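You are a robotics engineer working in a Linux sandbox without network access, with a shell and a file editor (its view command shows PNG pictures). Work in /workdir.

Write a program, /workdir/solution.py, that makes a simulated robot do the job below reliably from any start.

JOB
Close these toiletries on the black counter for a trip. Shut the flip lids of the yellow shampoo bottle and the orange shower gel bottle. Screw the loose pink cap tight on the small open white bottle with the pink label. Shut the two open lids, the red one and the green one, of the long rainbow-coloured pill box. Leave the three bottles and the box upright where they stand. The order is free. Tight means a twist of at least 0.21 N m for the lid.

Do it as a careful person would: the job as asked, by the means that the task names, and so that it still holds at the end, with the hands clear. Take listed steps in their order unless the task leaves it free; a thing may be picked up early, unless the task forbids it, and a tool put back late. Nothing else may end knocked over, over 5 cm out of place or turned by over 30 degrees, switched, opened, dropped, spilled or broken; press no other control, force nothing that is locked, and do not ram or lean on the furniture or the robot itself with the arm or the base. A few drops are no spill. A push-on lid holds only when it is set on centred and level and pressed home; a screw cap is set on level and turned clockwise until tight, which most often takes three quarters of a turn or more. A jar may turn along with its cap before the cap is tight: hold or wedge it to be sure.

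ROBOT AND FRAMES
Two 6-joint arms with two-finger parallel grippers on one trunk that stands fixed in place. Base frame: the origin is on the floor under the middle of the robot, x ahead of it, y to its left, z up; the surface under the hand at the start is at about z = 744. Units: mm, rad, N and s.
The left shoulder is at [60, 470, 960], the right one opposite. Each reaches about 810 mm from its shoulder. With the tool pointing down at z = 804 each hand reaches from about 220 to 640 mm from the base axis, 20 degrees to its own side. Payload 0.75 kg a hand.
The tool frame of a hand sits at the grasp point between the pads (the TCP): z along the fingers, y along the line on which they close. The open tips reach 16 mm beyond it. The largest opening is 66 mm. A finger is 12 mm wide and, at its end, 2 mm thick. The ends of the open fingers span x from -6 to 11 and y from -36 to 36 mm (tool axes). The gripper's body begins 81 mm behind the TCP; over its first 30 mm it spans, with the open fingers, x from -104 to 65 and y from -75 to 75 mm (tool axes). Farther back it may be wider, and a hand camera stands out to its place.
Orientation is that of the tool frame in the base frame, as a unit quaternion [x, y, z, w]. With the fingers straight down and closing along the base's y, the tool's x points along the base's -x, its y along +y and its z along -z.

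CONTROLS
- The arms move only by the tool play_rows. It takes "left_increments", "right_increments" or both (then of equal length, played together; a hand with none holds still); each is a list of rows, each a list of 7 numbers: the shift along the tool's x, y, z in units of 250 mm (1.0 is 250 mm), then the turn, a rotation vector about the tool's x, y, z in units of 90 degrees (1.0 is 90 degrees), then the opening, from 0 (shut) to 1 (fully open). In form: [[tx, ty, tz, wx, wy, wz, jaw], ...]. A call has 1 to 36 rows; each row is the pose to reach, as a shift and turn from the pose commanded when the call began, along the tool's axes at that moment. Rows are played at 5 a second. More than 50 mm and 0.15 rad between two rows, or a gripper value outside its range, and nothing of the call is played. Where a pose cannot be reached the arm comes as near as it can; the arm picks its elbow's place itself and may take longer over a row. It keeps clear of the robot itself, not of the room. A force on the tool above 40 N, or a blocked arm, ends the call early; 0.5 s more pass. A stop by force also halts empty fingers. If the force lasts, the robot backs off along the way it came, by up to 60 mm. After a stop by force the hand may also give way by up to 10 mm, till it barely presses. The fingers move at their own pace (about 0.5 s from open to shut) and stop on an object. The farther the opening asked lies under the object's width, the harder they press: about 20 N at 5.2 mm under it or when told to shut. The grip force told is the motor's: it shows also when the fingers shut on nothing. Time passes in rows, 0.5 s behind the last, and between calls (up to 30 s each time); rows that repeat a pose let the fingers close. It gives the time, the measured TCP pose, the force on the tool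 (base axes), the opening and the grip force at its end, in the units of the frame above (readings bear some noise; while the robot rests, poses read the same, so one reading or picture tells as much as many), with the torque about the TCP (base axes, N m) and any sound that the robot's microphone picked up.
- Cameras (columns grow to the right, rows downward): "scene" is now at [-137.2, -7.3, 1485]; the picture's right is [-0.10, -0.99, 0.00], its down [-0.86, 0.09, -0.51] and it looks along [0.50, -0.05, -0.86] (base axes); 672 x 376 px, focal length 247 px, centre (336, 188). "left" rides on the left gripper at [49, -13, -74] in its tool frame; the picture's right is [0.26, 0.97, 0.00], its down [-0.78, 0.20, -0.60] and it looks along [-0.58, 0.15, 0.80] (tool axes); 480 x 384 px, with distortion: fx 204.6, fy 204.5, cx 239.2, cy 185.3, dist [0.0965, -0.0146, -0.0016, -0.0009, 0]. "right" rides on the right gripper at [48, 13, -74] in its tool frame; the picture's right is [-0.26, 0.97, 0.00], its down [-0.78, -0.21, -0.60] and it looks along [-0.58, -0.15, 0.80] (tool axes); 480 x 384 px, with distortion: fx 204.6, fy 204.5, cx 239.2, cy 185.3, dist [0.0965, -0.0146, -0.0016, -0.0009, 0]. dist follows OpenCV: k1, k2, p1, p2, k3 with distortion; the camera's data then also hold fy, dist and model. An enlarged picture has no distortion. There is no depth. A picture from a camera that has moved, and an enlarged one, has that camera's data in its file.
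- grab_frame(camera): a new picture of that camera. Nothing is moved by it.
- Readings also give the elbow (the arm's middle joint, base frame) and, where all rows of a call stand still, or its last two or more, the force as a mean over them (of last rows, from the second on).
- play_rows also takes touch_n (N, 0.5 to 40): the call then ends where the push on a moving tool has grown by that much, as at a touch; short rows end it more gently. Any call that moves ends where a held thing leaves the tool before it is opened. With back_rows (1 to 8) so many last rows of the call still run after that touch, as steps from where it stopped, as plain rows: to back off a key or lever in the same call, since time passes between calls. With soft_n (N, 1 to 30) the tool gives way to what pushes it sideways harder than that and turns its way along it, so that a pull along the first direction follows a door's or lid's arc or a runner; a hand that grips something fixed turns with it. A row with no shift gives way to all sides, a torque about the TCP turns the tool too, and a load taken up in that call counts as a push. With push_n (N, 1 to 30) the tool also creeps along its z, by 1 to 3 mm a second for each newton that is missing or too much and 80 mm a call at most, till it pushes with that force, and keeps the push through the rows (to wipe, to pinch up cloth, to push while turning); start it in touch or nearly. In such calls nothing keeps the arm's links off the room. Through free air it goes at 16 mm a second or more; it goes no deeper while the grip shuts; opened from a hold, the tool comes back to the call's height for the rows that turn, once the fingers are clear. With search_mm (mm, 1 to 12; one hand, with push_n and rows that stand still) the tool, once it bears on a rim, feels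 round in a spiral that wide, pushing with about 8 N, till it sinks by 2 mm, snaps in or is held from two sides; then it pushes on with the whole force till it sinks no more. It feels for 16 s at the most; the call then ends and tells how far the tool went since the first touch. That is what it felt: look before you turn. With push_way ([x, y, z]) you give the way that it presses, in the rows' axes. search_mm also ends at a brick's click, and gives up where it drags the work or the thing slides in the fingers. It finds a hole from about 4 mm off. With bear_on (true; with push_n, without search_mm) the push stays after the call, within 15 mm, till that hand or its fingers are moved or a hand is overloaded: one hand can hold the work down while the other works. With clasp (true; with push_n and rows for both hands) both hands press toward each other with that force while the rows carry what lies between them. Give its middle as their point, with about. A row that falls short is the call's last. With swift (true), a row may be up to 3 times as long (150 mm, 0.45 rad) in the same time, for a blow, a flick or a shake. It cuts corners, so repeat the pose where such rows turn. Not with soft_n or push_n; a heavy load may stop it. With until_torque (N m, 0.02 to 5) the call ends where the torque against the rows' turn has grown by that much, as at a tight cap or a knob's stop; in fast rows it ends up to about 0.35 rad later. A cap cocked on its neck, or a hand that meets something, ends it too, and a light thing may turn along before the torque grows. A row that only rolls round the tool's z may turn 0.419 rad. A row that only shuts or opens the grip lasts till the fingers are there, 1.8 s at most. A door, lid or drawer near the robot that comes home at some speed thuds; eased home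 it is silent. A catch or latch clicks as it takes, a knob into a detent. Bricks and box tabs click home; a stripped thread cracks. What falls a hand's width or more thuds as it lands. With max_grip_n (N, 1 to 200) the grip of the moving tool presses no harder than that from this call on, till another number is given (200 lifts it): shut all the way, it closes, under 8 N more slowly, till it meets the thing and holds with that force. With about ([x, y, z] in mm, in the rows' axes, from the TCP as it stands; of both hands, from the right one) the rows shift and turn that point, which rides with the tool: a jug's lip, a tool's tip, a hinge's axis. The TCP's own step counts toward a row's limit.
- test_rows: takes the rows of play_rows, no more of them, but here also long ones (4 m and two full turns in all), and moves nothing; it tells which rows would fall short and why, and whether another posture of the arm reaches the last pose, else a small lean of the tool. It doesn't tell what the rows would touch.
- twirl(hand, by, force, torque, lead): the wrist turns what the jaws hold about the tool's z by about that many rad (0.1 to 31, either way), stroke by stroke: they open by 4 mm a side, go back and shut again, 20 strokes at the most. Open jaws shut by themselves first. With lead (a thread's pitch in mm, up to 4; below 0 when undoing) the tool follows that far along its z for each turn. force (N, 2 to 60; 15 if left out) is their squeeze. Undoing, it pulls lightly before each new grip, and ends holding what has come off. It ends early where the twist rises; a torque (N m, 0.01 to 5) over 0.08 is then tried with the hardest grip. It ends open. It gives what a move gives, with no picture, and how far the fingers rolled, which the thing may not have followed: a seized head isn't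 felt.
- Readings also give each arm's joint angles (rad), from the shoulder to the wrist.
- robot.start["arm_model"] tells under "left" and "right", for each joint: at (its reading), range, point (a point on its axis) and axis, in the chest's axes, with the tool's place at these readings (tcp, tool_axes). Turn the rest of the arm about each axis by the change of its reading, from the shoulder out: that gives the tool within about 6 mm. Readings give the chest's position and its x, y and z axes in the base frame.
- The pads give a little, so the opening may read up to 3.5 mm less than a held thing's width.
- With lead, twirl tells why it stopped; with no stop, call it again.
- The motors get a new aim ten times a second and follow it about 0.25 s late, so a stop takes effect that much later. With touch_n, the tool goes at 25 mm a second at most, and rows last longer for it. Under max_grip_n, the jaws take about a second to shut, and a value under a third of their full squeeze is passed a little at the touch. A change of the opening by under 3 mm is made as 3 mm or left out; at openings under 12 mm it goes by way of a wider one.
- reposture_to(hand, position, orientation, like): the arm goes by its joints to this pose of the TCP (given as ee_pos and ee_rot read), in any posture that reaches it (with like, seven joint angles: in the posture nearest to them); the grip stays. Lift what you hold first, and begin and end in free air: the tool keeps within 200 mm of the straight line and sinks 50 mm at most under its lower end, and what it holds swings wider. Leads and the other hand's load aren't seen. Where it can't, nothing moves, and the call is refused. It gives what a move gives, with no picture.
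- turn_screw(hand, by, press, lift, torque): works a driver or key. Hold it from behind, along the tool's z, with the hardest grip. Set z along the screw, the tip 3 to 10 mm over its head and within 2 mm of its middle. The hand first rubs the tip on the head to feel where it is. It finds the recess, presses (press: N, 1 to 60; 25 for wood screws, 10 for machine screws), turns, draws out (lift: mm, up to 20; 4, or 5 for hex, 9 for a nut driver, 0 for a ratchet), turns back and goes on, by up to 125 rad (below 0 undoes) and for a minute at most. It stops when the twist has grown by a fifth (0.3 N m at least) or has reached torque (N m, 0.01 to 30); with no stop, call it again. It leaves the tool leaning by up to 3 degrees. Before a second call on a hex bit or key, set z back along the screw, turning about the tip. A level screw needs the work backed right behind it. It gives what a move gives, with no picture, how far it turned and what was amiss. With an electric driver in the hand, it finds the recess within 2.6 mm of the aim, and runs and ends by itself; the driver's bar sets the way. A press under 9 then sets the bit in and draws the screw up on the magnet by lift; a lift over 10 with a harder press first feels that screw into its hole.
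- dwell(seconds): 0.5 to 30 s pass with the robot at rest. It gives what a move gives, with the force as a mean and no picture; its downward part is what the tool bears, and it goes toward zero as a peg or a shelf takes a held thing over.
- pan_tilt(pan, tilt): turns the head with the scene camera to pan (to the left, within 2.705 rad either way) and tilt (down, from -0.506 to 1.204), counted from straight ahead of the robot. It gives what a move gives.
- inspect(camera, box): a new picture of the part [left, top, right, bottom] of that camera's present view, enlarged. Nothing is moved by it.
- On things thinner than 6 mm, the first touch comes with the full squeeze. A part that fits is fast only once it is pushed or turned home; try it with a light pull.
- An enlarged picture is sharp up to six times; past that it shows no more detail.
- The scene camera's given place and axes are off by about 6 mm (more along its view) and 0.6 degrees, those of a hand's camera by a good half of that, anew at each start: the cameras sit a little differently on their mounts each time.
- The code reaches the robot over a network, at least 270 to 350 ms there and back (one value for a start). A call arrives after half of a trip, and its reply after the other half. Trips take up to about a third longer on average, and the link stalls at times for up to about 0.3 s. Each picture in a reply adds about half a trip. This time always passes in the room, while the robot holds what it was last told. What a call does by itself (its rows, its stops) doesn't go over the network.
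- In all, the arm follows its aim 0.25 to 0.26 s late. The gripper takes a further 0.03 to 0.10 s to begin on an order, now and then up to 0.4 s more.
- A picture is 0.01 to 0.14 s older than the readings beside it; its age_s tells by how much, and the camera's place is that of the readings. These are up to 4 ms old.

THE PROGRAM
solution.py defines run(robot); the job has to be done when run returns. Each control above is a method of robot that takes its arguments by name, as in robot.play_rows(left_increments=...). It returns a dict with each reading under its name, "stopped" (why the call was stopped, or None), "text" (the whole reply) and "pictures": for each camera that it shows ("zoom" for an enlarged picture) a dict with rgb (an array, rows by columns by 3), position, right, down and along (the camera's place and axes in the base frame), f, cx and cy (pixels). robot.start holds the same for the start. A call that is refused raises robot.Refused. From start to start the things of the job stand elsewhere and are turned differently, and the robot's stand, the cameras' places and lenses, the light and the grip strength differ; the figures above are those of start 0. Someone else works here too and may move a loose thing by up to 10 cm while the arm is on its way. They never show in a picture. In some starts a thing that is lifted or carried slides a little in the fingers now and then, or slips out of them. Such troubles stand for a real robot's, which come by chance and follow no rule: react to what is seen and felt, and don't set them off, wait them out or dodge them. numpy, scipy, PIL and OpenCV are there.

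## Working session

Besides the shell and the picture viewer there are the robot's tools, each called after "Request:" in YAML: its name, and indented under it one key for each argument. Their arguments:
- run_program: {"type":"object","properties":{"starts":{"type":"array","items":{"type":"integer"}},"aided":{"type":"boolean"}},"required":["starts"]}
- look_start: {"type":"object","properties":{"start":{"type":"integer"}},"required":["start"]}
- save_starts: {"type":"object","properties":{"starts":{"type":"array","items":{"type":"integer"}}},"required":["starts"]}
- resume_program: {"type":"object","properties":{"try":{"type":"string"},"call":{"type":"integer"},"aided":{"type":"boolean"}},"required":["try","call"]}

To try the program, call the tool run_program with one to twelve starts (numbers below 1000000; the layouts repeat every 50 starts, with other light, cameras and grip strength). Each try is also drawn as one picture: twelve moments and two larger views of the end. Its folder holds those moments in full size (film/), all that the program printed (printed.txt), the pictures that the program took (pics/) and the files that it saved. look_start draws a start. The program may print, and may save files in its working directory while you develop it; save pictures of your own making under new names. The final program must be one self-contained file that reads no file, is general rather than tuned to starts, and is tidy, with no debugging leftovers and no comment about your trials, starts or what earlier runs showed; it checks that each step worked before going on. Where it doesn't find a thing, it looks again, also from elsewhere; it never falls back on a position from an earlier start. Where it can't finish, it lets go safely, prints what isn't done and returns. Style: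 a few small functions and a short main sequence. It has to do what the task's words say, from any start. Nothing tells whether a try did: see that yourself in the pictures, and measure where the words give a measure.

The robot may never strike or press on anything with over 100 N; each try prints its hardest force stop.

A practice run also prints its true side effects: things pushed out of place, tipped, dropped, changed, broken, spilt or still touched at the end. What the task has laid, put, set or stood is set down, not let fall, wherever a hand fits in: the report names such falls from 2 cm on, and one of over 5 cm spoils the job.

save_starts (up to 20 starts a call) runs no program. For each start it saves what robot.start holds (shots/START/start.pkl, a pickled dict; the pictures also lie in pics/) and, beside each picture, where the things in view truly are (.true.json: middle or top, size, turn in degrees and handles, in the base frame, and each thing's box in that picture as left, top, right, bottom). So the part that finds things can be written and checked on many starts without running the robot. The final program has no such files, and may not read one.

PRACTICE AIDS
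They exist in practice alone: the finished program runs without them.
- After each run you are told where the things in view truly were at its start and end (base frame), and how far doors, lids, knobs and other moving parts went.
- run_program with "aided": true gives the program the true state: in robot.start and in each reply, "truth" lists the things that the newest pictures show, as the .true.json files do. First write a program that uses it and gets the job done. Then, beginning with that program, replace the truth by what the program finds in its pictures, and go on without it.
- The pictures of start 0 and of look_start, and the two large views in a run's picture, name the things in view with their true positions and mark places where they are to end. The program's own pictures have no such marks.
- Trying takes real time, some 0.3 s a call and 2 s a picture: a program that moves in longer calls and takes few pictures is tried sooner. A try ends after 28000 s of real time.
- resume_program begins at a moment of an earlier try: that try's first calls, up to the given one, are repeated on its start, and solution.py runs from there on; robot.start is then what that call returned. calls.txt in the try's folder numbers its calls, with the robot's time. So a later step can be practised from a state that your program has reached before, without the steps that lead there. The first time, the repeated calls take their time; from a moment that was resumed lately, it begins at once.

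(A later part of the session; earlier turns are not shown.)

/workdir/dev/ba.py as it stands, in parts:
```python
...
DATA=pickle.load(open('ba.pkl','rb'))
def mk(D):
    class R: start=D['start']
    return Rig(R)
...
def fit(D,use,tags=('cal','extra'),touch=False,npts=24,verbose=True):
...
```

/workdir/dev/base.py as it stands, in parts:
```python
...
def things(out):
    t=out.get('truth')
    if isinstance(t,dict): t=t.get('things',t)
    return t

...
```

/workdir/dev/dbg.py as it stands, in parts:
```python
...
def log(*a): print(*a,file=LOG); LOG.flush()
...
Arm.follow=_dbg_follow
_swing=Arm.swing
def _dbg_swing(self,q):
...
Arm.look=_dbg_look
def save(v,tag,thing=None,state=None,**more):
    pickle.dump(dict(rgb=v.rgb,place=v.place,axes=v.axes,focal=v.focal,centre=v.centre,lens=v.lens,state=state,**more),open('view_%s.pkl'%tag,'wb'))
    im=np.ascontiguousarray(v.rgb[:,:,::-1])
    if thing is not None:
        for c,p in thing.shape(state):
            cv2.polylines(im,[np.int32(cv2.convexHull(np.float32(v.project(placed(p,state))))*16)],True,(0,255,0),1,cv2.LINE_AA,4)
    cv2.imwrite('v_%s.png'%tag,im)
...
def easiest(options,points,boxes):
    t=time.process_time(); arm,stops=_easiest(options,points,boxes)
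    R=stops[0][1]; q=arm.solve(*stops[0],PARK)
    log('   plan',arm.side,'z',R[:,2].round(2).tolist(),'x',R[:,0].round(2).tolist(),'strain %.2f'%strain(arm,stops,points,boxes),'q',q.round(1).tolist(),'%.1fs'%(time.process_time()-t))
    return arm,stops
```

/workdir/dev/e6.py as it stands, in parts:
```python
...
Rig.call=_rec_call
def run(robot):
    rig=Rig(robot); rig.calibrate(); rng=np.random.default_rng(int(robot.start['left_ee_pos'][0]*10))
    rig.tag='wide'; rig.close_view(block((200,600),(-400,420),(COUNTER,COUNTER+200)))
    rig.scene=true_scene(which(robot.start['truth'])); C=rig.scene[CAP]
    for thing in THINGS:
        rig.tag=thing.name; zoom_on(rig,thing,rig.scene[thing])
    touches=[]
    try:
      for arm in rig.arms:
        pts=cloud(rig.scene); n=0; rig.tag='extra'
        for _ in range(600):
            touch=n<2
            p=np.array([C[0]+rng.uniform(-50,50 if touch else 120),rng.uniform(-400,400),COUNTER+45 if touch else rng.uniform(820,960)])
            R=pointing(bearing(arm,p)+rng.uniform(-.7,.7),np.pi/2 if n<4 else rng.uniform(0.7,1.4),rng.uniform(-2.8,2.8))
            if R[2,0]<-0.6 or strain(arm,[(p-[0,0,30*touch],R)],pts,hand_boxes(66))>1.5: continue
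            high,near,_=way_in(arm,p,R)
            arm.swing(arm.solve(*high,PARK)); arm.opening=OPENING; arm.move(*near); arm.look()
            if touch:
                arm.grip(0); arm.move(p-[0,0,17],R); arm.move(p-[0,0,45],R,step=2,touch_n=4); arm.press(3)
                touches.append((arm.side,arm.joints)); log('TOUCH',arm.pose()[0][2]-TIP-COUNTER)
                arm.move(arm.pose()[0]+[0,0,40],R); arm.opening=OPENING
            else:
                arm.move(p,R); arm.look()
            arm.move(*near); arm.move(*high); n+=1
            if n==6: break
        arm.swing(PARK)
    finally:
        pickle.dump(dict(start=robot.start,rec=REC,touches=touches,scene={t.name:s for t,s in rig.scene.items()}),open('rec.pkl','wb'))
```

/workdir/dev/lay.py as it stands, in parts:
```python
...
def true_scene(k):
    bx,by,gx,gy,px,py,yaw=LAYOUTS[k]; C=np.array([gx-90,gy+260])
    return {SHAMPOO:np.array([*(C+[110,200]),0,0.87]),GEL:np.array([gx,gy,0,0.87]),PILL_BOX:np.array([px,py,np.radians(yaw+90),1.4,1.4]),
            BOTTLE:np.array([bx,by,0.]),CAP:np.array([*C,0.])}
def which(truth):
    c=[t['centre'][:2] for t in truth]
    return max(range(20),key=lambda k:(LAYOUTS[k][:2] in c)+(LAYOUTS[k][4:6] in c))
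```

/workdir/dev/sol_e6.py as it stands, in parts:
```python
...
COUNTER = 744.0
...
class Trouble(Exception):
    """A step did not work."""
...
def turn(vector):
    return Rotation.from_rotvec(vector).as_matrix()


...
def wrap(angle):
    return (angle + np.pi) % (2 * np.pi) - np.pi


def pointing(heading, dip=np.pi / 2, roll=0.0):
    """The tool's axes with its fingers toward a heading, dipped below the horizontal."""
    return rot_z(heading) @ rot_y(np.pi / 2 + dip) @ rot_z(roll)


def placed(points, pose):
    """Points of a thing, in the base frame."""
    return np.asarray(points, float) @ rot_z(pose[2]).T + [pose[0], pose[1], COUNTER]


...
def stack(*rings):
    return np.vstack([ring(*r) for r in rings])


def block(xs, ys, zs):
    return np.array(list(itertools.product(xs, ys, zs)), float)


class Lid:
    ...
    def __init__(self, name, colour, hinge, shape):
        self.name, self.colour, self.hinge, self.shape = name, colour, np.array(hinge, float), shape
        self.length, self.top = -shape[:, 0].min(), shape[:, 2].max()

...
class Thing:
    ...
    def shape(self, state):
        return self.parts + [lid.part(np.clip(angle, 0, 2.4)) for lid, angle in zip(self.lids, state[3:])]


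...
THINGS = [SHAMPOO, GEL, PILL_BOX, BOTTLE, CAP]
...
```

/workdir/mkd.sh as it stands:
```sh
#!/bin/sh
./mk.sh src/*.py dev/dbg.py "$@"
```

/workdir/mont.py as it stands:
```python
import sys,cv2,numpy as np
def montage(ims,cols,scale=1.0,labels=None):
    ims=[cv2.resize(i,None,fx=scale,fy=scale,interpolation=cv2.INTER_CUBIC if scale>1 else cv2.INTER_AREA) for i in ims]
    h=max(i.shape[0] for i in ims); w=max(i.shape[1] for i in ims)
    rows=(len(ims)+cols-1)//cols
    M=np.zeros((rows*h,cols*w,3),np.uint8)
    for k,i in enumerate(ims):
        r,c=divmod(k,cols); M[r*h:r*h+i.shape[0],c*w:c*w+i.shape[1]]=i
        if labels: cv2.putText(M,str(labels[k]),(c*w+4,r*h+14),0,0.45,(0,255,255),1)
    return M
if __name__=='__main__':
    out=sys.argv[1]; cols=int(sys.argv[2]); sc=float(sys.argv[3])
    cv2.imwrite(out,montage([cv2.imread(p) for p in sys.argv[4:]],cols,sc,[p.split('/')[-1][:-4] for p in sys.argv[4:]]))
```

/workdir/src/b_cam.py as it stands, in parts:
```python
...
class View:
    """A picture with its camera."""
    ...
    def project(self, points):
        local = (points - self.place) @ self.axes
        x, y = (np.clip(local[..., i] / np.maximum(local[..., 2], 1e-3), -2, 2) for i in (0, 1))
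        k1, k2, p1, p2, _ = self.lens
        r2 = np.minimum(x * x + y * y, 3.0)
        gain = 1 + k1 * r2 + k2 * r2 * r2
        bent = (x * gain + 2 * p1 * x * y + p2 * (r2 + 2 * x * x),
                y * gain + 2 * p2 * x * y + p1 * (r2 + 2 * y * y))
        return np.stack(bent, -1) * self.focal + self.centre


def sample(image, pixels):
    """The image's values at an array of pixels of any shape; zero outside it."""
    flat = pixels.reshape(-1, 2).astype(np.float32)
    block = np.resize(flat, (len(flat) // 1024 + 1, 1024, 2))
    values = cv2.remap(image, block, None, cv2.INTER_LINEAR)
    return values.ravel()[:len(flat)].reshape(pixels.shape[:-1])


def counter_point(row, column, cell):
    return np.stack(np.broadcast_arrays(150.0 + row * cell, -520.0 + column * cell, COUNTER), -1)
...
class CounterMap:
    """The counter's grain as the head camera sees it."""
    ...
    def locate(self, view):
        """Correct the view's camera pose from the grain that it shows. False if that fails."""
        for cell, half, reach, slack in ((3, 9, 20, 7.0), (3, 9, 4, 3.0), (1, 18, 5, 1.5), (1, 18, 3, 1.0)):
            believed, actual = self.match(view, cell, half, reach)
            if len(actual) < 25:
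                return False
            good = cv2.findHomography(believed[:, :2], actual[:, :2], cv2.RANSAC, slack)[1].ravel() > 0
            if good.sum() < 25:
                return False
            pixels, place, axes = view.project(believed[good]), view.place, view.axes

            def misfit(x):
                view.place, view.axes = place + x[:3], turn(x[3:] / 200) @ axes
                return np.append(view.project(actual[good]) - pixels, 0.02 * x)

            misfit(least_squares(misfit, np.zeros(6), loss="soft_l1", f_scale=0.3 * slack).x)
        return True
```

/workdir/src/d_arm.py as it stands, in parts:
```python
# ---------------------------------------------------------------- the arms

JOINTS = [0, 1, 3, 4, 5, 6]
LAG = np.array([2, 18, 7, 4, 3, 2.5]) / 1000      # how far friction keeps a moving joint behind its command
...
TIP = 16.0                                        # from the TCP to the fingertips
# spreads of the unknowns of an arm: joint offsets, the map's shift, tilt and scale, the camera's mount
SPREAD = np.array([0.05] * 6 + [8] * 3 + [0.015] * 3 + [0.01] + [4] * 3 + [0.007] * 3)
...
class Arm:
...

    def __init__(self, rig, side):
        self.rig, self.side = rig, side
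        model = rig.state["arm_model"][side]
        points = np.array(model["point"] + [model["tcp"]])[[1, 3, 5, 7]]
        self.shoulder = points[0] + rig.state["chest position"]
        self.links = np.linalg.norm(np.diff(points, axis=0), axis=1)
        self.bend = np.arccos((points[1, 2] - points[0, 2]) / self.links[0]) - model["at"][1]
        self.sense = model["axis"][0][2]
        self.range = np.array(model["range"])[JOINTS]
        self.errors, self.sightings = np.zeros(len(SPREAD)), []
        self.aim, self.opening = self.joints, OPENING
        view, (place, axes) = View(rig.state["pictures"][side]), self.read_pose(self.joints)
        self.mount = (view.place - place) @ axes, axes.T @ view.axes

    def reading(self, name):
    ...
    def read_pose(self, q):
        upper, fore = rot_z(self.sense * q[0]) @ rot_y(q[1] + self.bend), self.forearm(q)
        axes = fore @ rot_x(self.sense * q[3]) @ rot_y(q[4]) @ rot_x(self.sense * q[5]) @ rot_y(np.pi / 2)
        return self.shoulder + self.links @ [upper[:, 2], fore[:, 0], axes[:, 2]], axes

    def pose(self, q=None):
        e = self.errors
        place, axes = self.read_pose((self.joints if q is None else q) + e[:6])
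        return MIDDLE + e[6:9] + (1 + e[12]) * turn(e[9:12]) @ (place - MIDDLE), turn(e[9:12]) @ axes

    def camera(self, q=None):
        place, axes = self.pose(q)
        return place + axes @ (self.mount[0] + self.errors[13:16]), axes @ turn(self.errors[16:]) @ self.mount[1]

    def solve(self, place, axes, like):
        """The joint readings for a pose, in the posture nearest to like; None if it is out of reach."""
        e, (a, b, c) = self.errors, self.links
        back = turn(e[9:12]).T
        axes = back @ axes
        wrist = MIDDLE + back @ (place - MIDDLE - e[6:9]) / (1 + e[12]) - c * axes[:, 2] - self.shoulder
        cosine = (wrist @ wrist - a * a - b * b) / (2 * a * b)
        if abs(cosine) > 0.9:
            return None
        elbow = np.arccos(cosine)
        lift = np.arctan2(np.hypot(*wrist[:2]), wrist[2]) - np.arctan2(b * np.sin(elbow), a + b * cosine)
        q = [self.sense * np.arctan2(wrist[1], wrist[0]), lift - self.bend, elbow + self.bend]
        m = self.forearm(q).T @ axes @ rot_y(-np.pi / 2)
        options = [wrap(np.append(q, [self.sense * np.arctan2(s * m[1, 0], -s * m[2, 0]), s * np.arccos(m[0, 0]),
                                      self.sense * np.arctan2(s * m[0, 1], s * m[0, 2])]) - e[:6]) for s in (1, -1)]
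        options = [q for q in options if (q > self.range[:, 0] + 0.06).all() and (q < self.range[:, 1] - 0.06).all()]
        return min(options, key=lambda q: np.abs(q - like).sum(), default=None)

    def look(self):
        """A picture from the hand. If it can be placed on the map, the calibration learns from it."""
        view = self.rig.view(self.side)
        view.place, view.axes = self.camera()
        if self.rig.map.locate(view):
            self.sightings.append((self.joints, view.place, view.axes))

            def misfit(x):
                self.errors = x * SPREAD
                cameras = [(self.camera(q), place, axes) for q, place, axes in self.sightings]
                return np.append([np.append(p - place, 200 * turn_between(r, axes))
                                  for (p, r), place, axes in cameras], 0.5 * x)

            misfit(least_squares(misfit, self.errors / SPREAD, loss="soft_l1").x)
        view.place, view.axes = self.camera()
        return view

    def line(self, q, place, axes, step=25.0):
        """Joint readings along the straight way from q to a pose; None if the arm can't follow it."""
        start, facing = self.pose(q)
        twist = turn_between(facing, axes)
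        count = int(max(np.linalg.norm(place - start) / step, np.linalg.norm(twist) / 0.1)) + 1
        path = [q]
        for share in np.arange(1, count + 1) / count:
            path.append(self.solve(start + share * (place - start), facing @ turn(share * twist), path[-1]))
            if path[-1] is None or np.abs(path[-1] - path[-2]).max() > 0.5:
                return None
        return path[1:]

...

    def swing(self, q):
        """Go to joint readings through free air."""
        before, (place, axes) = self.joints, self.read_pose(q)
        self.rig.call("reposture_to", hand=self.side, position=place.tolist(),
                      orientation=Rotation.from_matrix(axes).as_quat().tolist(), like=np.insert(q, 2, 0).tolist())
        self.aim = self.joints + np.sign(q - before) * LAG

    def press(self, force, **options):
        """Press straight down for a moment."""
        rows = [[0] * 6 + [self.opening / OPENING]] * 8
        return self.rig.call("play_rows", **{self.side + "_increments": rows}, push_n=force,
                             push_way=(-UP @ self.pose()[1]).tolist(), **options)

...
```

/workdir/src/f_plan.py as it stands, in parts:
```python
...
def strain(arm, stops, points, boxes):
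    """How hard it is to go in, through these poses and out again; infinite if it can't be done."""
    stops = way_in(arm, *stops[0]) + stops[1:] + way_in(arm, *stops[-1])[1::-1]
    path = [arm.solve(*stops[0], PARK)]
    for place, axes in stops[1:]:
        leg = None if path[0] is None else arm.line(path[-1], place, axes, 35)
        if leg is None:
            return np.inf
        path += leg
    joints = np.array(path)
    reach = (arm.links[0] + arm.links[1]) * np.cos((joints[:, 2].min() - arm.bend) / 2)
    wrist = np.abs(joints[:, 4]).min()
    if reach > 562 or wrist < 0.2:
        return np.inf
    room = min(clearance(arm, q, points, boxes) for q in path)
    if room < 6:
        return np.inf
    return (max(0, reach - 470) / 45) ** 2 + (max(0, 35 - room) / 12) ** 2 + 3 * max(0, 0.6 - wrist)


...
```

```bash
cd /workdir && cat > dev/ba2.py <<'EOF'
exec(open('/workdir/dev/ba.py').read().split("if __name__")[0])
for d,D in DATA.items():
    print(d)
    use='head,off,mount'.split(',')
    e,get,tp,tool=fit(D,use); e2,_,tp2,tool2=fit(D,use,tags=('cal',))
    rig=mk(D)
    for side in('left','right'):
        dd=np.array([tool(e,side,s['q'],0,0)[0]-tool(e2,side,s['q'],0,0)[0] for s in D['S'] if s['side']==side and s['tag']=='extra'])
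        print('   tcp diff',side,dd.mean(0),dd.std(0),'back',get(fit(D,use+['back'],verbose=0)[0],'off',side)*0 if 0 else '')
    for n,(s,s2,f) in D['things'].items():
        print('   ',n,'raw',s2[:2]-s[:2],'corr',tp(e,np.array([[*s2[:2],COUNTER]]))[0,:2]-s[:2],'calonly',tp(e2,np.array([[*s2[:2],COUNTER]]))[0,:2]-s[:2],round(f,2))
    e,get,tp,tool=fit(D,use+['back'],verbose=0); print('   back',get(e,'back','left')*1000,get(e,'back','right')*1000)
EOF
python3 dev/ba2.py
```

```text
008_start69
  rms cal 0.54 extra 0.50 touch [ 3.3  0.3 -0.4 -0.2] head [ 1.4 -2.4  6.1 -9.1 -5.4 -4.1]
  rms cal 0.31 extra 1.29 touch [4.7 1.7 1.3 1.4] head [-0.2 -0.5  0.7 -7.7 -4.6 -4. ]
   tcp diff left [ 1.3 -1.2 -0.6] [0.4 0.4 0.7] back 
   tcp diff right [ 1.   0.5 -0.9] [0.2 0.3 0.5] back 
    shampoo bottle raw [10.9  1.3] corr [2.7 2.2] calonly [1.7 4.2] 0.54
    shower gel bottle raw [11.9 -6.2] corr [ 6.4 -0.4] calonly [ 5.2 -0.7] 0.68
    pill box raw [10.2 -5.6] corr [ 7.  -0.8] calonly [ 5.  -1.1] 0.69
    white bottle raw [11.6 -1.1] corr [3.5 1.3] calonly [2.7 2.6] 0.39
    pink cap raw [ 9.5 -2.2] corr [4.1 0.1] calonly [2.4 1.2] 0.56
   back [0.4 0.8 1.1 0.7 0.3 0.6] [0.3 1.5 1.2 0.3 1.5 0.3]
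009_start2
  rms cal 0.52 extra 0.56 touch [ 1.9  0.5 -0.6 -0.5] head [  0.3  -1.2  10.9   1.5 -10.6  12.4]
  rms cal 0.26 extra 1.27 touch [ 3.6  1.9 -0.2 -0.1] head [ -1.   -0.4   5.7   1.4 -11.7  10. ]
   tcp diff left [ 2.1 -2.2 -1. ] [1.  0.9 0.6] back 
   tcp diff right [ 0.6 -0.2 -0.3] [0.2 0.2 0.1] back 
    shampoo bottle raw [-2.8 -9.1] corr [5.2 0.1] calonly [2.9 3.5] 0.55
    shower gel bottle raw [  1.7 -12.4] corr [3.3 0.1] calonly [2.3 1.3] 0.67
    pill box raw [ -0.4 -12.1] corr [ 3.3 -1.2] calonly [1.7 0.5] 0.72
    white bottle raw [ -0.7 -10.2] corr [ 4.2 -0.7] calonly [2.5 1.8] 0.41
    pink cap raw [ -2.2 -10.7] corr [ 3.6 -0.9] calonly [1.4 1.4] 0.6
   back [ 0.6  0.5  0.9  0.4  0.3 -0.8] [ 0.9 -0.2  1.2  1.1  1.6 -0.9]
009_start4
  rms cal 0.43 extra 0.59 touch [-0.3 -0.3  0.1  0.3] head [ 2.6 -0.3  2.1 -8.6 -4.9  5.2]
  rms cal 0.27 extra 0.91 touch [-0.5 -0.5 -0.1  0. ] head [ 2.6 -1.4  0.8 -8.8 -4.8  5.5]
   tcp diff left [-0.8 -0.2  0. ] [0.1 0.2 0.1] back 
   tcp diff right [-0.5  0.4  0.2] [0.2 0.1 0.1] back 
    shampoo bottle raw [11.9  1.8] corr [3.  2.1] calonly [4.2 2.6] 0.5
    shower gel bottle raw [15.7 -5. ] corr [ 3.8 -0.5] calonly [ 4.8 -1. ] 0.62
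    pill box raw [12.5 -4.8] corr [ 2.4 -0.7] calonly [ 3.2 -1.1] 0.61
    white bottle raw [15.5 -3. ] corr [ 4.4 -0.3] calonly [ 5.5 -0.5] 0.4
    pink cap raw [11.7 -1.4] corr [2.9 0.4] calonly [3.9 0.5] 0.73
   back [ 0.   0.3  0.1  0.6 -0.1  1.6] [0.6 0.8 1.3 0.5 1.4 1.2]
009_start10
  rms cal 0.50 extra 0.46 touch [ 0.5  0.9 -0.8  0.8] head [ 0.9 -2.6 -3.8 -3.2 -4.2 -0.7]
  rms cal 0.27 extra 1.35 touch [-0.1  0.1  2.   4.6] head [ 1.5 -2.7 -7.4 -4.3 -1.5  2.3]
   tcp diff left [0.6 1.7 0.5] [0.7 0.2 0.3] back 
   tcp diff right [ 3.1  3.  -2.3] [1.2 0.8 1. ] back 
    shampoo bottle raw [ 3.2 -4.3] corr [2.2 0.5] calonly [ 2.3 -1.7] 0.53
    shower gel bottle raw [ 3.1 -2.1] corr [2.5 0.6] calonly [ 0.8 -2.9] 0.65
    pill box raw [ 3.6 -2.2] corr [2.8 0.2] calonly [ 1.  -2.7] 0.59
    white bottle raw [ 3.5 -3.6] corr [2.8 0.4] calonly [ 2.4 -2.5] 0.45
    pink cap raw [ 3.8 -3.9] corr [ 2.8 -0.5] calonly [ 1.9 -2.8] 0.63
   back [0.9 0.3 0.5 0.7 1.6 1.1] [ 0.5  0.5  0.3  0.6  0.2 -0.4]
009_start13
  rms cal 0.49 extra 0.45 touch [ 5.   0.4 -0.6 -0.1] head [-1.8 -2.9  0.3 -4.4 -8.2 -1.8]
  rms cal 0.36 extra 1.35 touch [6.6 2.2 0.3 0.9] head [-2.2 -4.5 -3.4 -5.1 -9.1 -4.9]
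   tcp diff left [ 1.3 -1.4 -1.2] [0.5 0.2 0.5] back 
   tcp diff right [-0.2 -0.5 -1. ] [0.2 0.3 0.1] back 
    shampoo bottle raw [ 4.4 -6.1] corr [2.1 3.7] calonly [2. 6.] 0.56
    shower gel bottle raw [ 7.2 -7.4] corr [6.1 2.5] calonly [7.7 2.7] 0.66
    pill box raw [ 5.5 -7.2] corr [4.8 1.7] calonly [5.6 2. ] 0.67
    white bottle raw [ 7.1 -7.4] corr [5.6 2.3] calonly [6.8 3.2] 0.35
    pink cap raw [ 5.4 -7. ] corr [3.9 1.8] calonly [4.2 3.1] 0.72
   back [ 0.6  0.6  0.3  0.3  1.4 -0.9] [ 0.6  0.6 -0.4  1.2  0.3  0.1]
```

```bash
cd /workdir && ls runs/007_start7/pics | tail -22 | tr '\n' ' '; rm -f tmp/m.png; python3 mont.py tmp/m.png 2 1.0 runs/007_start7/pics/043_zoom.png runs/007_start7/pics/044_zoom.png runs/007_start7/pics/046_zoom.png runs/007_start7/pics/047_zoom.png
```

```text
024_left.json 024_left.png 028_right.json 028_right.png 030_right.json 030_right.png 033_right.json 033_right.png 036_right.json 036_right.png 038_right.json 038_right.png 041_right.json 041_right.png 043_zoom.json 043_zoom.png 044_zoom.json 044_zoom.png 046_zoom.json 046_zoom.png 047_zoom.json 047_zoom.png 
```

View /workdir/tmp/m.png

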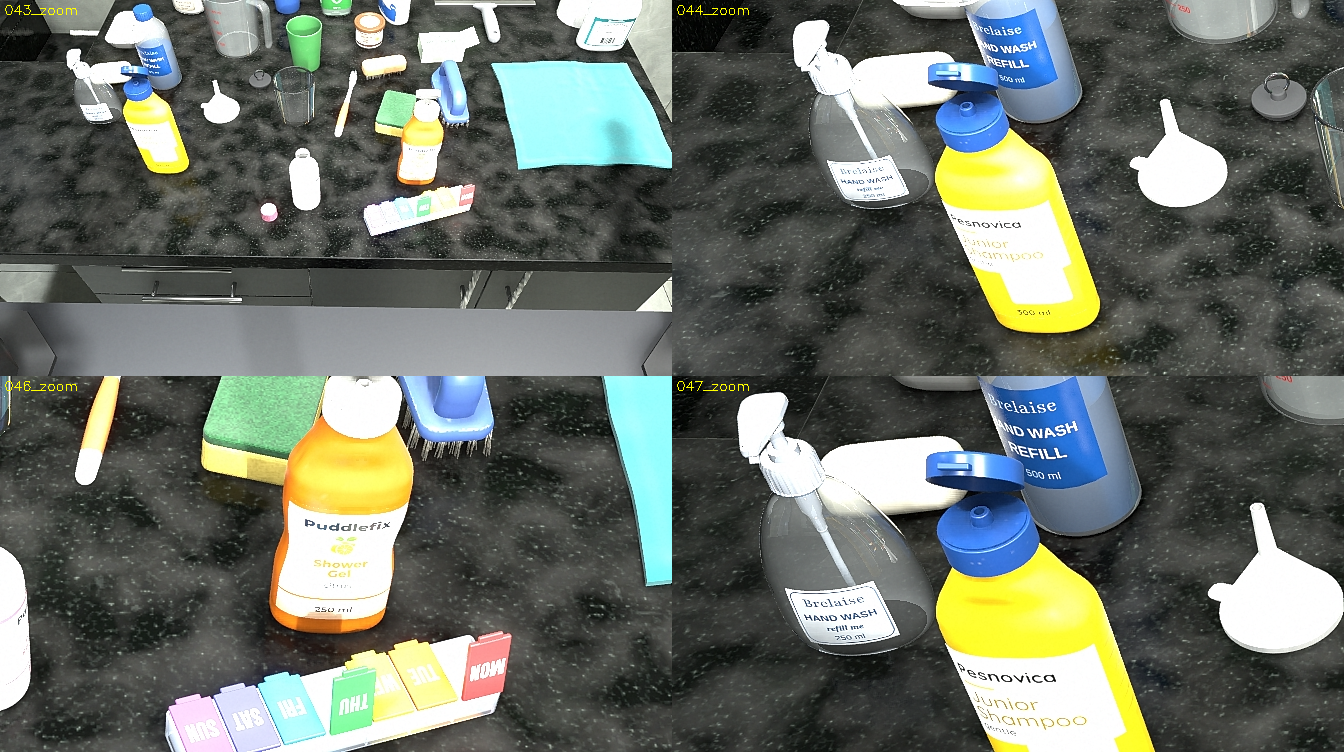

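```bash
cd /workdir && python3 - <<'EOF'
import cv2,numpy as np
im=cv2.imread('runs/007_start7/pics/043_zoom.png')
c=im[175:245,350:490]
cv2.imwrite('tmp/m.png',cv2.resize(c,None,fx=7,fy=7,interpolation=cv2.INTER_NEAREST))
z=cv2.imread('runs/007_start7/pics/046_zoom.png')
for n,(x,y) in dict(mag=(190,335),vio=(235,325),cyan=(280,315),green=(355,305),yel=(372,290),ora=(415,280),red=(490,272),gel=(345,90),gel2=(400,100)).items():
    p=z[y-2:y+3,x-2:x+3].reshape(-1,3).mean(0)[::-1]
    print(n,p.round(),cv2.cvtColor(np.float32(p/255)[None,None],cv2.COLOR_RGB2HSV)[0,0].round(2))
EOF
```

```text
mag [254. 220. 254.] [3.0e+02 1.4e-01 1.0e+00]
vio [222. 225. 254.] [2.3434e+02 1.3000e-01 1.0000e+00]
cyan [183. 255. 254.] [179.66   0.28   1.  ]
green [144. 255. 174.] [136.43   0.44   1.  ]
yel [242. 253. 192.] [70.59  0.24  0.99]
ora [255. 255. 167.] [60.    0.34  1.  ]
red [254. 149. 148.] [0.88 0.42 1.  ]
gel [254. 223.  78.] [49.26  0.69  1.  ]
gel2 [255. 249. 101.] [57.8   0.61  1.  ]
```

View /workdir/tmp/m.png

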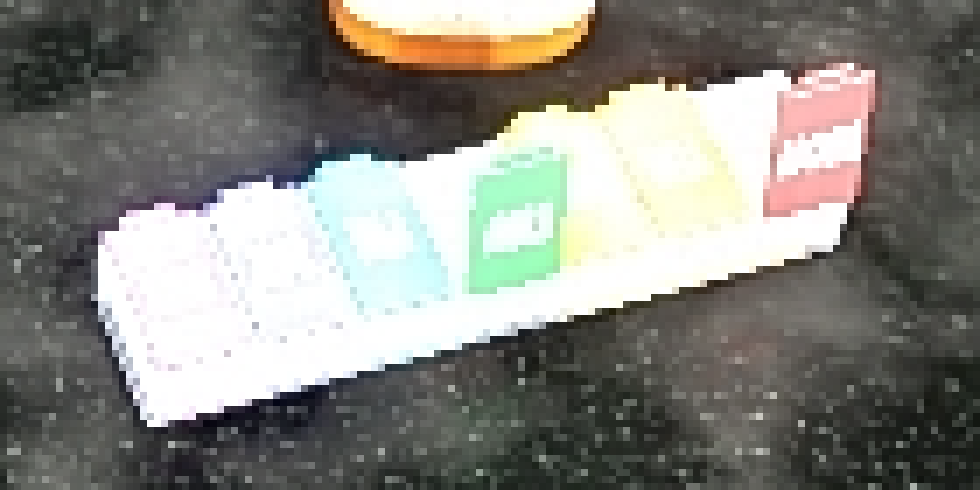

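Request:
save_starts:
  starts: [50,51,52,53,54,55,56,57,58,59,60,61,62,63,64,65,66,67,68,69]

```text
shots/50: start.pkl, pics/000_scene.true.json, pics/000_right.true.json, pics/000_left.true.json
shots/51: start.pkl, pics/000_scene.true.json, pics/000_right.true.json, pics/000_left.true.json
shots/52: start.pkl, pics/000_scene.true.json, pics/000_right.true.json, pics/000_left.true.json
shots/53: start.pkl, pics/000_scene.true.json, pics/000_right.true.json, pics/000_left.true.json
shots/54: start.pkl, pics/000_scene.true.json, pics/000_right.true.json, pics/000_left.true.json
shots/55: start.pkl, pics/000_scene.true.json, pics/000_right.true.json, pics/000_left.true.json
shots/56: start.pkl, pics/000_scene.true.json, pics/000_right.true.json, pics/000_left.true.json
shots/57: start.pkl, pics/000_scene.true.json, pics/000_right.true.json, pics/000_left.true.json
shots/58: start.pkl, pics/000_scene.true.json, pics/000_right.true.json, pics/000_left.true.json
shots/59: start.pkl, pics/000_scene.true.json, pics/000_right.true.json, pics/000_left.true.json
shots/60: start.pkl, pics/000_scene.true.json, pics/000_right.true.json, pics/000_left.true.json
shots/61: start.pkl, pics/000_scene.true.json, pics/000_right.true.json, pics/000_left.true.json
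shots/62: start.pkl, pics/000_scene.true.json, pics/000_right.true.json, pics/000_left.true.json
shots/63: start.pkl, pics/000_scene.true.json, pics/000_right.true.json, pics/000_left.true.json
shots/64: start.pkl, pics/000_scene.true.json, pics/000_right.true.json, pics/000_left.true.json
shots/65: start.pkl, pics/000_scene.true.json, pics/000_right.true.json, pics/000_left.true.json
shots/66: start.pkl, pics/000_scene.true.json, pics/000_right.true.json, pics/000_left.true.json
shots/67: start.pkl, pics/000_scene.true.json, pics/000_right.true.json, pics/000_left.true.json
shots/68: start.pkl, pics/000_scene.true.json, pics/000_right.true.json, pics/000_left.true.json
shots/69: start.pkl, pics/000_scene.true.json, pics/000_right.true.json, pics/000_left.true.json
```

```bash
cd /workdir && python3 - <<'EOF'
import cv2,numpy as np,json
from mont import montage
ims=[];labs=[]
for k in list(range(20))+list(range(50,70)):
    best=None
    for c in ['right','left']:
        T={t['name']:t for t in json.load(open(f'shots/{k}/pics/000_{c}.true.json'))['things']}
        if 'pill box' in T:
            t=T['pill box']; b=t.get('box') or t.get('box_px')
            if b is None: print(t.keys())
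            a=(b[2]-b[0])*(b[3]-b[1])
            if best is None or a>best[0]: best=(a,c,b)
    im=np.zeros((110,160,3),np.uint8)
    if best:
        _,c,b=best; p=cv2.imread(f'shots/{k}/pics/000_{c}.png'); im=cv2.getRectSubPix(p,(160,110),((b[0]+b[2])/2,(b[1]+b[3])/2))
    ims.append(im); labs.append(k)
cv2.imwrite('tmp/m.png',montage(ims,8,1.0,labs))
EOF
```

```text
dict_keys(['name', 'centre', 'size', 'yaw', 'tilt', 'foot_top_z'])Traceback (most recent call last):
  File "<stdin>", line 11, in <module>
TypeError: 'NoneType' object is not subscriptable
```

View /workdir/tmp/m.png

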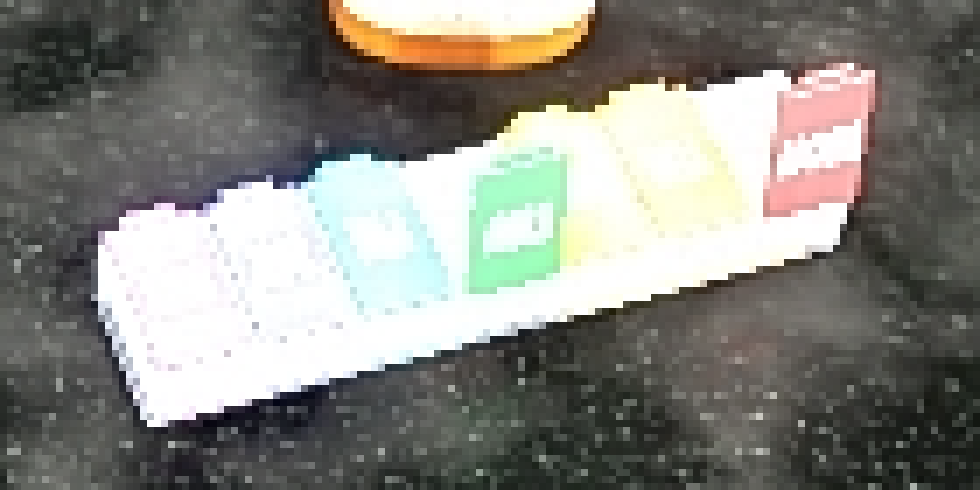

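```bash
cd /workdir && rm -f tmp/m.png && python3 - <<'EOF'
import cv2,numpy as np,json,pickle
from mont import montage
src=open('src/a_head.py').read()+open('src/b_cam.py').read()
exec(src)
ims=[];labs=[]
for k in list(range(20))+list(range(50,70)):
    S=pickle.load(open(f'shots/{k}/start.pkl','rb')); T={}
    for c in ['scene','right','left']:
        T.update({t['name']:t for t in json.load(open(f'shots/{k}/pics/000_{c}.true.json'))['things']})
    v=View(S['pictures']['right']); p=v.project(np.array(T['pill box']['centre']))
    ims.append(cv2.getRectSubPix(np.ascontiguousarray(v.rgb[:,:,::-1]),(160,120),tuple(map(float,p)))); labs.append(k)
cv2.imwrite('tmp/m.png',montage(ims,8,1.0,labs))
EOF
```

```text
(no output)
```

View /workdir/tmp/m.png

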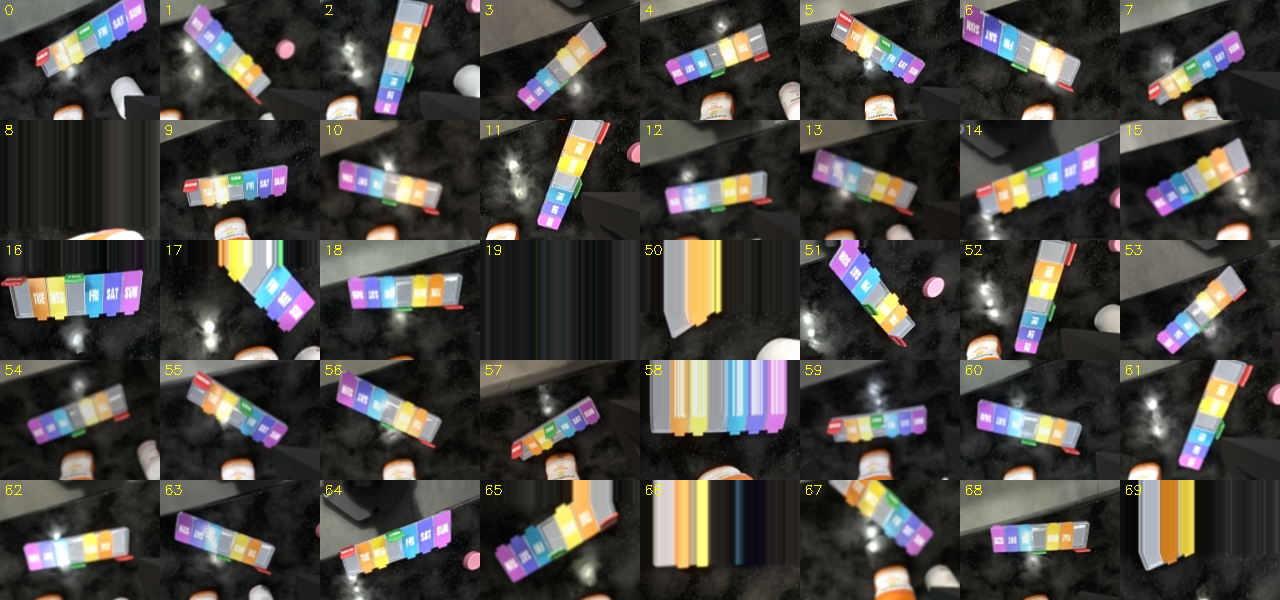

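```bash
cd /workdir && cp -r src dev/src_v1 && cat runs/007_start7/pics/046_zoom.json | tr -d ' \n'; echo; cat runs/007_start7/pics/043_zoom.json | tr -d ' \n'; echo; grep -l zoom runs/00[1-6]*/calls.txt | head; grep -h inspect runs/*/calls.txt | grep -v scene | head -3
python3 - <<'EOF'
import re
s=open('/workdir/src/d_arm.py').read()
s=s.replace('''# ---------------------------------------------------------------- the arms

JOINTS''','''# ---------------------------------------------------------------- the robot

JOINTS''')
a=s.index('# spreads of the unknowns'); b=s.index('    def __init__(self, rig, side):')
s=s[:a]+'''POSTURE = np.array([-0.15, -0.3, 1.75, 0, 1.7, 0])


class Eye:
    """A camera. The first six errors are those of its mount."""

    def __init__(self, rig, name, spread):
        self.rig, self.name, self.spread = rig, name, np.array(spread)
        self.errors, self.full = np.zeros(len(spread)), View(rig.state["pictures"][name])

    def mounted(self, place, axes):
        return place + axes @ self.errors[:3], axes @ turn(self.errors[3:6])

    def view(self, points=None):
        """A new picture, enlarged around the points if there are any; None if they are out of sight."""
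        self.full.place, self.full.axes = self.camera()
        if points is None:
            picture = self.rig.call("grab_frame", camera=self.name)["pictures"][self.name]
        else:
            box = self.full.box_around(points)
            if box is None:
                return None
            picture = self.rig.call("inspect", camera=self.name, box=box)["pictures"]["zoom"]
        view = View(picture)
        view.place, view.axes = self.camera()
        return view


class Head(Eye):
    """The head camera, once turned to the counter."""

    def __init__(self, rig):
        rig.call("pan_tilt", pan=0.0, tilt=0.9)
        rig.call("grab_frame", camera="scene")
        super().__init__(rig, "scene", [6, 6, 8] + [0.01] * 3)
        self.read = self.full.place, self.full.axes

    def camera(self):
        return self.mounted(*self.read)

    def true_points(self, mapped):
        """Where points of the map truly lie, since it was made with the camera's pose as read."""
        place, axes = self.camera()
        rays = (mapped - self.read[0]) @ self.read[1] @ axes.T
        return place + rays * (COUNTER - place[2]) / rays[:, 2:]


class Arm(Eye):
    """An arm with its camera. The last six errors are its joints' offsets. Poses are true unless called read."""

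'''+s[b:]
s=s.replace('''        self.rig, self.side = rig, side
''','''        super().__init__(rig, side, [4] * 3 + [0.007] * 3 + [0.05] * 6)
''')
s=s.replace('''        self.errors, self.sightings = np.zeros(len(SPREAD)), []
''','')
s=s.replace('''        view, (place, axes) = View(rig.state["pictures"][side]), self.read_pose(self.joints)
        self.mount = (view.place - place) @ axes, axes.T @ view.axes
''','''        place, axes = self.read_pose(self.joints)
        self.mount = (self.full.place - place) @ axes, axes.T @ self.full.axes
''')
s=s.replace('self.side','self.name')
a=s.index('    def pose(self'); b=s.index('        cosine = ')
s=s[:a]+'''    def pose(self, q=None):
        return self.read_pose((self.joints if q is None else q) + self.errors[6:])

    def camera(self, q=None):
        place, axes = self.pose(q)
        return self.mounted(place + axes @ self.mount[0], axes @ self.mount[1])

    def solve(self, place, axes, like=POSTURE):
        """The joint readings for a pose, in the posture nearest to like; None if it is out of reach."""
        a, b, c = self.links
        wrist = place - c * axes[:, 2] - self.shoulder
'''+s[b:]
s=s.replace('''        options = [wrap(np.append(q, [self.sense * np.arctan2(s * m[1, 0], -s * m[2, 0]), s * np.arccos(m[0, 0]),
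                                      self.sense * np.arctan2(s * m[0, 1], s * m[0, 2])]) - e[:6]) for s in (1, -1)]
''','''        wrists = [[self.sense * np.arctan2(s * m[1, 0], -s * m[2, 0]), s * np.arccos(m[0, 0]),
                   self.sense * np.arctan2(s * m[0, 1], s * m[0, 2])] for s in (1, -1)]
        options = [wrap(np.append(q, angles) - self.errors[6:]) for angles in wrists]
''')
a=s.index('    def look(self'); b=s.index('    def line(self')
s=s[:a]+s[b:]
a=s.index('    def swing(self'); b=s.index('    def press(self')
s=s[:a]+'''    def swing(self, q, splits=2):
        """Go to joint readings through free air, in halves if the robot finds no way at once."""
        before, (place, axes) = self.joints, self.read_pose(q)
        try:
            self.rig.call("reposture_to", hand=self.name, position=place.tolist(), like=np.insert(q, 2, 0).tolist(),
                          orientation=Rotation.from_matrix(axes).as_quat().tolist())
            self.aim = self.joints + np.sign(q - before) * LAG
        except self.rig.robot.Refused:
            if not splits:
                raise Trouble(f"the {self.name} arm finds no way")
            self.swing((before + q) / 2, splits - 1)
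            self.swing(q, splits - 1)

    def hover(self, x, y, z, heading, dip, roll):
        """Swing to a pose that is given for the left arm and mirrored for the right one."""
        axes = pointing(-self.sense * heading, dip, -self.sense * roll)
        self.swing(self.solve(np.array([x, -self.sense * y, z]), axes))

'''+s[b:]
open('/workdir/src/d_arm.py','w').write(s)

s=open('/workdir/src/b_cam.py').read()
s=s.replace('''        return np.stack(bent, -1) * self.focal + self.centre
''','''        return np.stack(bent, -1) * self.focal + self.centre

    def box_around(self, points):
        """The part of the picture to enlarge for these points; None if their middle is outside it."""
        size = np.array(self.rgb.shape[1::-1])
        if (np.abs(self.project(points.mean(0)) / size - 0.5) > 0.5).any():
            return None
        pixels = np.clip(self.project(points), 0, size)
        half = size * max(np.max(np.ptp(pixels, axis=0) / size), 1 / 6) / 2
        middle = np.clip((pixels.min(0) + pixels.max(0)) / 2, half, size - half)
        return np.round(np.append(middle - half, middle + half)).astype(int).tolist()
''')
s=s.replace('''"""Correct the view's camera pose from the grain that it shows. False if that fails."""''','''"""Pixels of the view and the points of the map that they show; None if the grain is not recognised."""''')
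s=s.replace("                return False\n","                return None\n")
s=s.replace('''        return True
''','''        some = np.linspace(0, len(pixels) - 1, 25).astype(int)
        return pixels[some], actual[good][some]
''')
open('/workdir/src/b_cam.py','w').write(s)
open('/workdir/src/e_rig.py','w').write('''# poses of the left hand as x, y, z, heading, dip and roll
PARK = (240, 370, 1090, -1.15, 0.95, 0.0)
LOOKOUTS = [(380, 60, 1060, -1.7, 0.9, 2.4), (380, 200, 1060, -0.9, 1.57, 1.5), (330, 130, 1060, -0.9, 1.57, 0.0),
            (400, 200, 1060, -0.9, 1.57, -1.5), (450, 200, 1060, -0.3, 0.8, -2.4), (330, 300, 1060, 0.0, 1.57, 0.0)]


class Rig:
    """The robot with its latest readings, and the states of the things."""

    def __init__(self, robot):
        self.robot, self.state = robot, dict(robot.start)
        self.scene, self.sightings, self.clicks = {}, [], 0
        self.left, self.right = self.arms = Arm(self, "left"), Arm(self, "right")
        self.head, self.map = Head(self), None
        self.eyes = self.head, *self.arms

    def call(self, control, **arguments):
        reply = getattr(self.robot, control)(**arguments)
        self.state.update(reply)
        self.clicks += sum("heard" in line and "click" in line for line in reply["text"].splitlines())
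        return reply

    def views(self, points):
        """Enlarged pictures of the points from every camera that faces them."""
        return [view for view in (eye.view(points) for eye in self.eyes) if view]

    def learn(self, arm):
        """Find the hand's camera on the map, and fit all errors anew to all such sightings."""
        view = arm.view()
        matches = self.map.locate(view)
        if matches is None:
            return
        self.sightings.append((arm, arm.joints, view, *matches))
        spread = np.concatenate([eye.spread for eye in self.eyes])

        def misfit(x):
            self.head.errors, self.left.errors, self.right.errors = np.split(x * spread, [6, 18])
            gaps = [0.6 * x]
            for hand, q, seen, pixels, mapped in self.sightings:
                seen.place, seen.axes = hand.camera(q)
                gaps.append((seen.project(self.head.true_points(mapped)) - pixels).ravel())
            return np.concatenate(gaps)

        errors = np.concatenate([eye.errors for eye in self.eyes])
        misfit(least_squares(misfit, errors / spread, loss="soft_l1", ftol=1e-4).x)

    def calibrate(self):
        for arm in self.arms:
            arm.hover(*PARK)
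        self.map = CounterMap([self.head.view(block((x, x + 280), (y, y + 450), [COUNTER]))
                               for x in (200, 480) for y in (-450, 0)])
        for arm in self.arms:
            for pose in LOOKOUTS + [PARK]:
                arm.hover(*pose)
                self.learn(arm)
            if sum(sighting[0] is arm for sighting in self.sightings) < 4:
                raise Trouble(f"the {arm.name} camera does not recognise the counter")
''')
s=open('/workdir/dev/dbg.py').read()
s=s.replace("self.side","self.name")
a=s.index('_swing=Arm.swing'); b=s.index('def save(')
s=s[:a]+'''_learn=Rig.learn
def _dbg_learn(self,arm):
    n=len(self.sightings); before=arm.pose()[0]; t=time.process_time(); _learn(self,arm)
    if len(self.sightings)>n:
        _,q,v,px,m=self.sightings[-1]
        if n>=12: log('   learn',arm.name,'tcp shift',arm.pose()[0]-before,'rms %.2f'%np.sqrt(np.mean((v.project(self.head.true_points(m))-px)**2)),'%.1fs'%(time.process_time()-t))
    else: log('   learn',arm.name,'not located')
Rig.learn=_dbg_learn
def plain(v): return dict(rgb=v.rgb,place=v.place,axes=v.axes,focal=v.focal,centre=v.centre,lens=v.lens)
'''+s[b:]
s=s.replace("arm.side","arm.name").replace("arm.solve(*stops[0],PARK)","arm.solve(*stops[0])")
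open('/workdir/dev/dbg.py','w').write(s)
s=open('/workdir/src/f_plan.py').read().replace("arm.solve(*stops[0], PARK)","arm.solve(*stops[0])")
open('/workdir/src/f_plan.py','w').write(s)
open('/workdir/dev/e7.py','w').write('''def run(robot):
    rig=Rig(robot); rig.calibrate()
    scene=true_scene(which(robot.start['truth'])); out=dict(k=which(robot.start['truth']))
    out['wide']=[plain(v) for v in rig.views(block((200,600),(-400,420),(COUNTER,COUNTER+200)))]
    for thing in THINGS:
        points=np.vstack([p for _,p in thing.shape(scene[thing])])
        out[thing.name]=[plain(v) for v in rig.views(placed(np.vstack([points+25,points-25]),scene[thing]))]
    log([e.errors*np.where(e.spread<1,1000,1) for e in rig.eyes])
    pickle.dump(out,open('views.pkl','wb'))
''')
EOF
./mkd.sh dev/lay.py dev/e7.py && echo ok
```

```text
{"position":[-127.9,-0.1,1495.3],"right":[-0.0007,-1.0,0.0],"down":[-0.7842,0.0006,-0.6205],"along":[0.6205,-0.0005,-0.7842],"f":1616.2,"cx":111.1,"cy":264.7,"age_s":0.044}
{"position":[-127.9,-0.1,1495.3],"right":[-0.0008,-1.0,0.0],"down":[-0.7842,0.0006,-0.6205],"along":[0.6205,-0.0005,-0.7842],"f":519.7,"cx":346.2,"cy":187.1,"age_s":0.04}
5 7.9 s inspect
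6 8.4 s inspect
7 9.0 s inspect
ok
```

Request:
run_program:
  starts: [7]
  aided: true

```text
start 7: the program ran to its end; ended at 80 s after 54 calls; force stops 0; side effects: none; picture: runs/011_start7/film.png
truly, at the start (base frame, mm): junior shampoo bottle flip lid middle [510.0, 340.0, 958.0], turned to 50.0 degrees (shut 0.0, open 150.0); shower gel bottle flip lid middle [490.0, -120.0, 938.0], turned to 50.0 degrees (shut 0.0, open 150.0); polish remover bottle middle [423.0, 77.0, 810.0], turned 3.0 degrees; flip middle [404.0, -197.0, 789.0], turned to 80.0 degrees (shut 0.0, open 125.0); flip middle [380.0, -123.0, 789.0], turned to 80.0 degrees (shut 0.0, open 125.0); shower gel bottle middle [480.0, -120.0, 832.0], turned -90.0 degrees; flip middle [406.0, -141.0, 768.0], turned to -0.0 degrees (shut 0.0, open 125.0); flip middle [414.0, -166.0, 768.0], turned to -0.0 degrees (shut 0.0, open 125.0); flip middle [390.0, -92.0, 768.0], turned to -0.0 degrees (shut 0.0, open 125.0); flip middle [382.0, -67.0, 768.0], turned to -0.0 degrees (shut 0.0, open 125.0); flip middle [374.0, -43.0, 768.0], turned to -0.0 degrees (shut 0.0, open 125.0); pill box middle [397.0, -117.0, 755.0], turned 108.0 degrees; spare pump head middle [622.0, 499.0, 895.0], slid to -0.0 (shut 0.0, open 11.0); spare pump middle [630.0, 500.0, 813.0], turned -82.0 degrees
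truly, at the end (base frame, mm): junior shampoo bottle flip lid middle [510.0, 340.0, 958.0], turned to 50.0 degrees (shut 0.0, open 150.0); shower gel bottle flip lid middle [490.0, -120.0, 938.0], turned to 50.0 degrees (shut 0.0, open 150.0); polish remover bottle middle [423.0, 77.0, 810.0], turned 3.0 degrees; flip middle [404.0, -197.0, 789.0], turned to 80.0 degrees (shut 0.0, open 125.0); flip middle [380.0, -123.0, 789.0], turned to 80.0 degrees (shut 0.0, open 125.0); junior shampoo bottle middle [500.0, 340.0, 841.0], turned -90.0 degrees; flip middle [414.0, -166.0, 768.0], turned to -0.0 degrees (shut 0.0, open 125.0); flip middle [406.0, -141.0, 768.0], turned to -0.0 degrees (shut 0.0, open 125.0); lid middle [390.0, 140.0, 753.0], turned -90.0 degrees; shower gel bottle middle [480.0, -120.0, 832.0], turned -90.0 degrees; spare pump head middle [622.0, 499.0, 895.0], slid to -0.0 (shut 0.0, open 11.0)
truly, parts that move: junior shampoo bottle flip lid turns from 0 (shut) to 150 (open) degrees: 50 at the start, 50 to 50 on the way, 50 at the end; shower gel bottle flip lid turns from 0 (shut) to 150 (open) degrees: 50 at the start, 50 to 50 on the way, 50 at the end; flip turns from 0 (shut) to 125 (open) degrees: 80 at the start, 80 to 80 on the way, 80 at the end; flip turns from 0 (shut) to 125 (open) degrees: 80 at the start, 80 to 80 on the way, 80 at the end; flip turns from 0 (shut) to 125 (open) degrees: -0 at the start, -0 to -0 on the way, -0 at the end; flip turns from 0 (shut) to 125 (open) degrees: -0 at the start, -0 to -0 on the way, -0 at the end; flip turns from 0 (shut) to 125 (open) degrees: -0 at the start, -0 to -0 on the way, -0 at the end; flip turns from 0 (shut) to 125 (open) degrees: -0 at the start, -0 to -0 on the way, -0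 at the end
```

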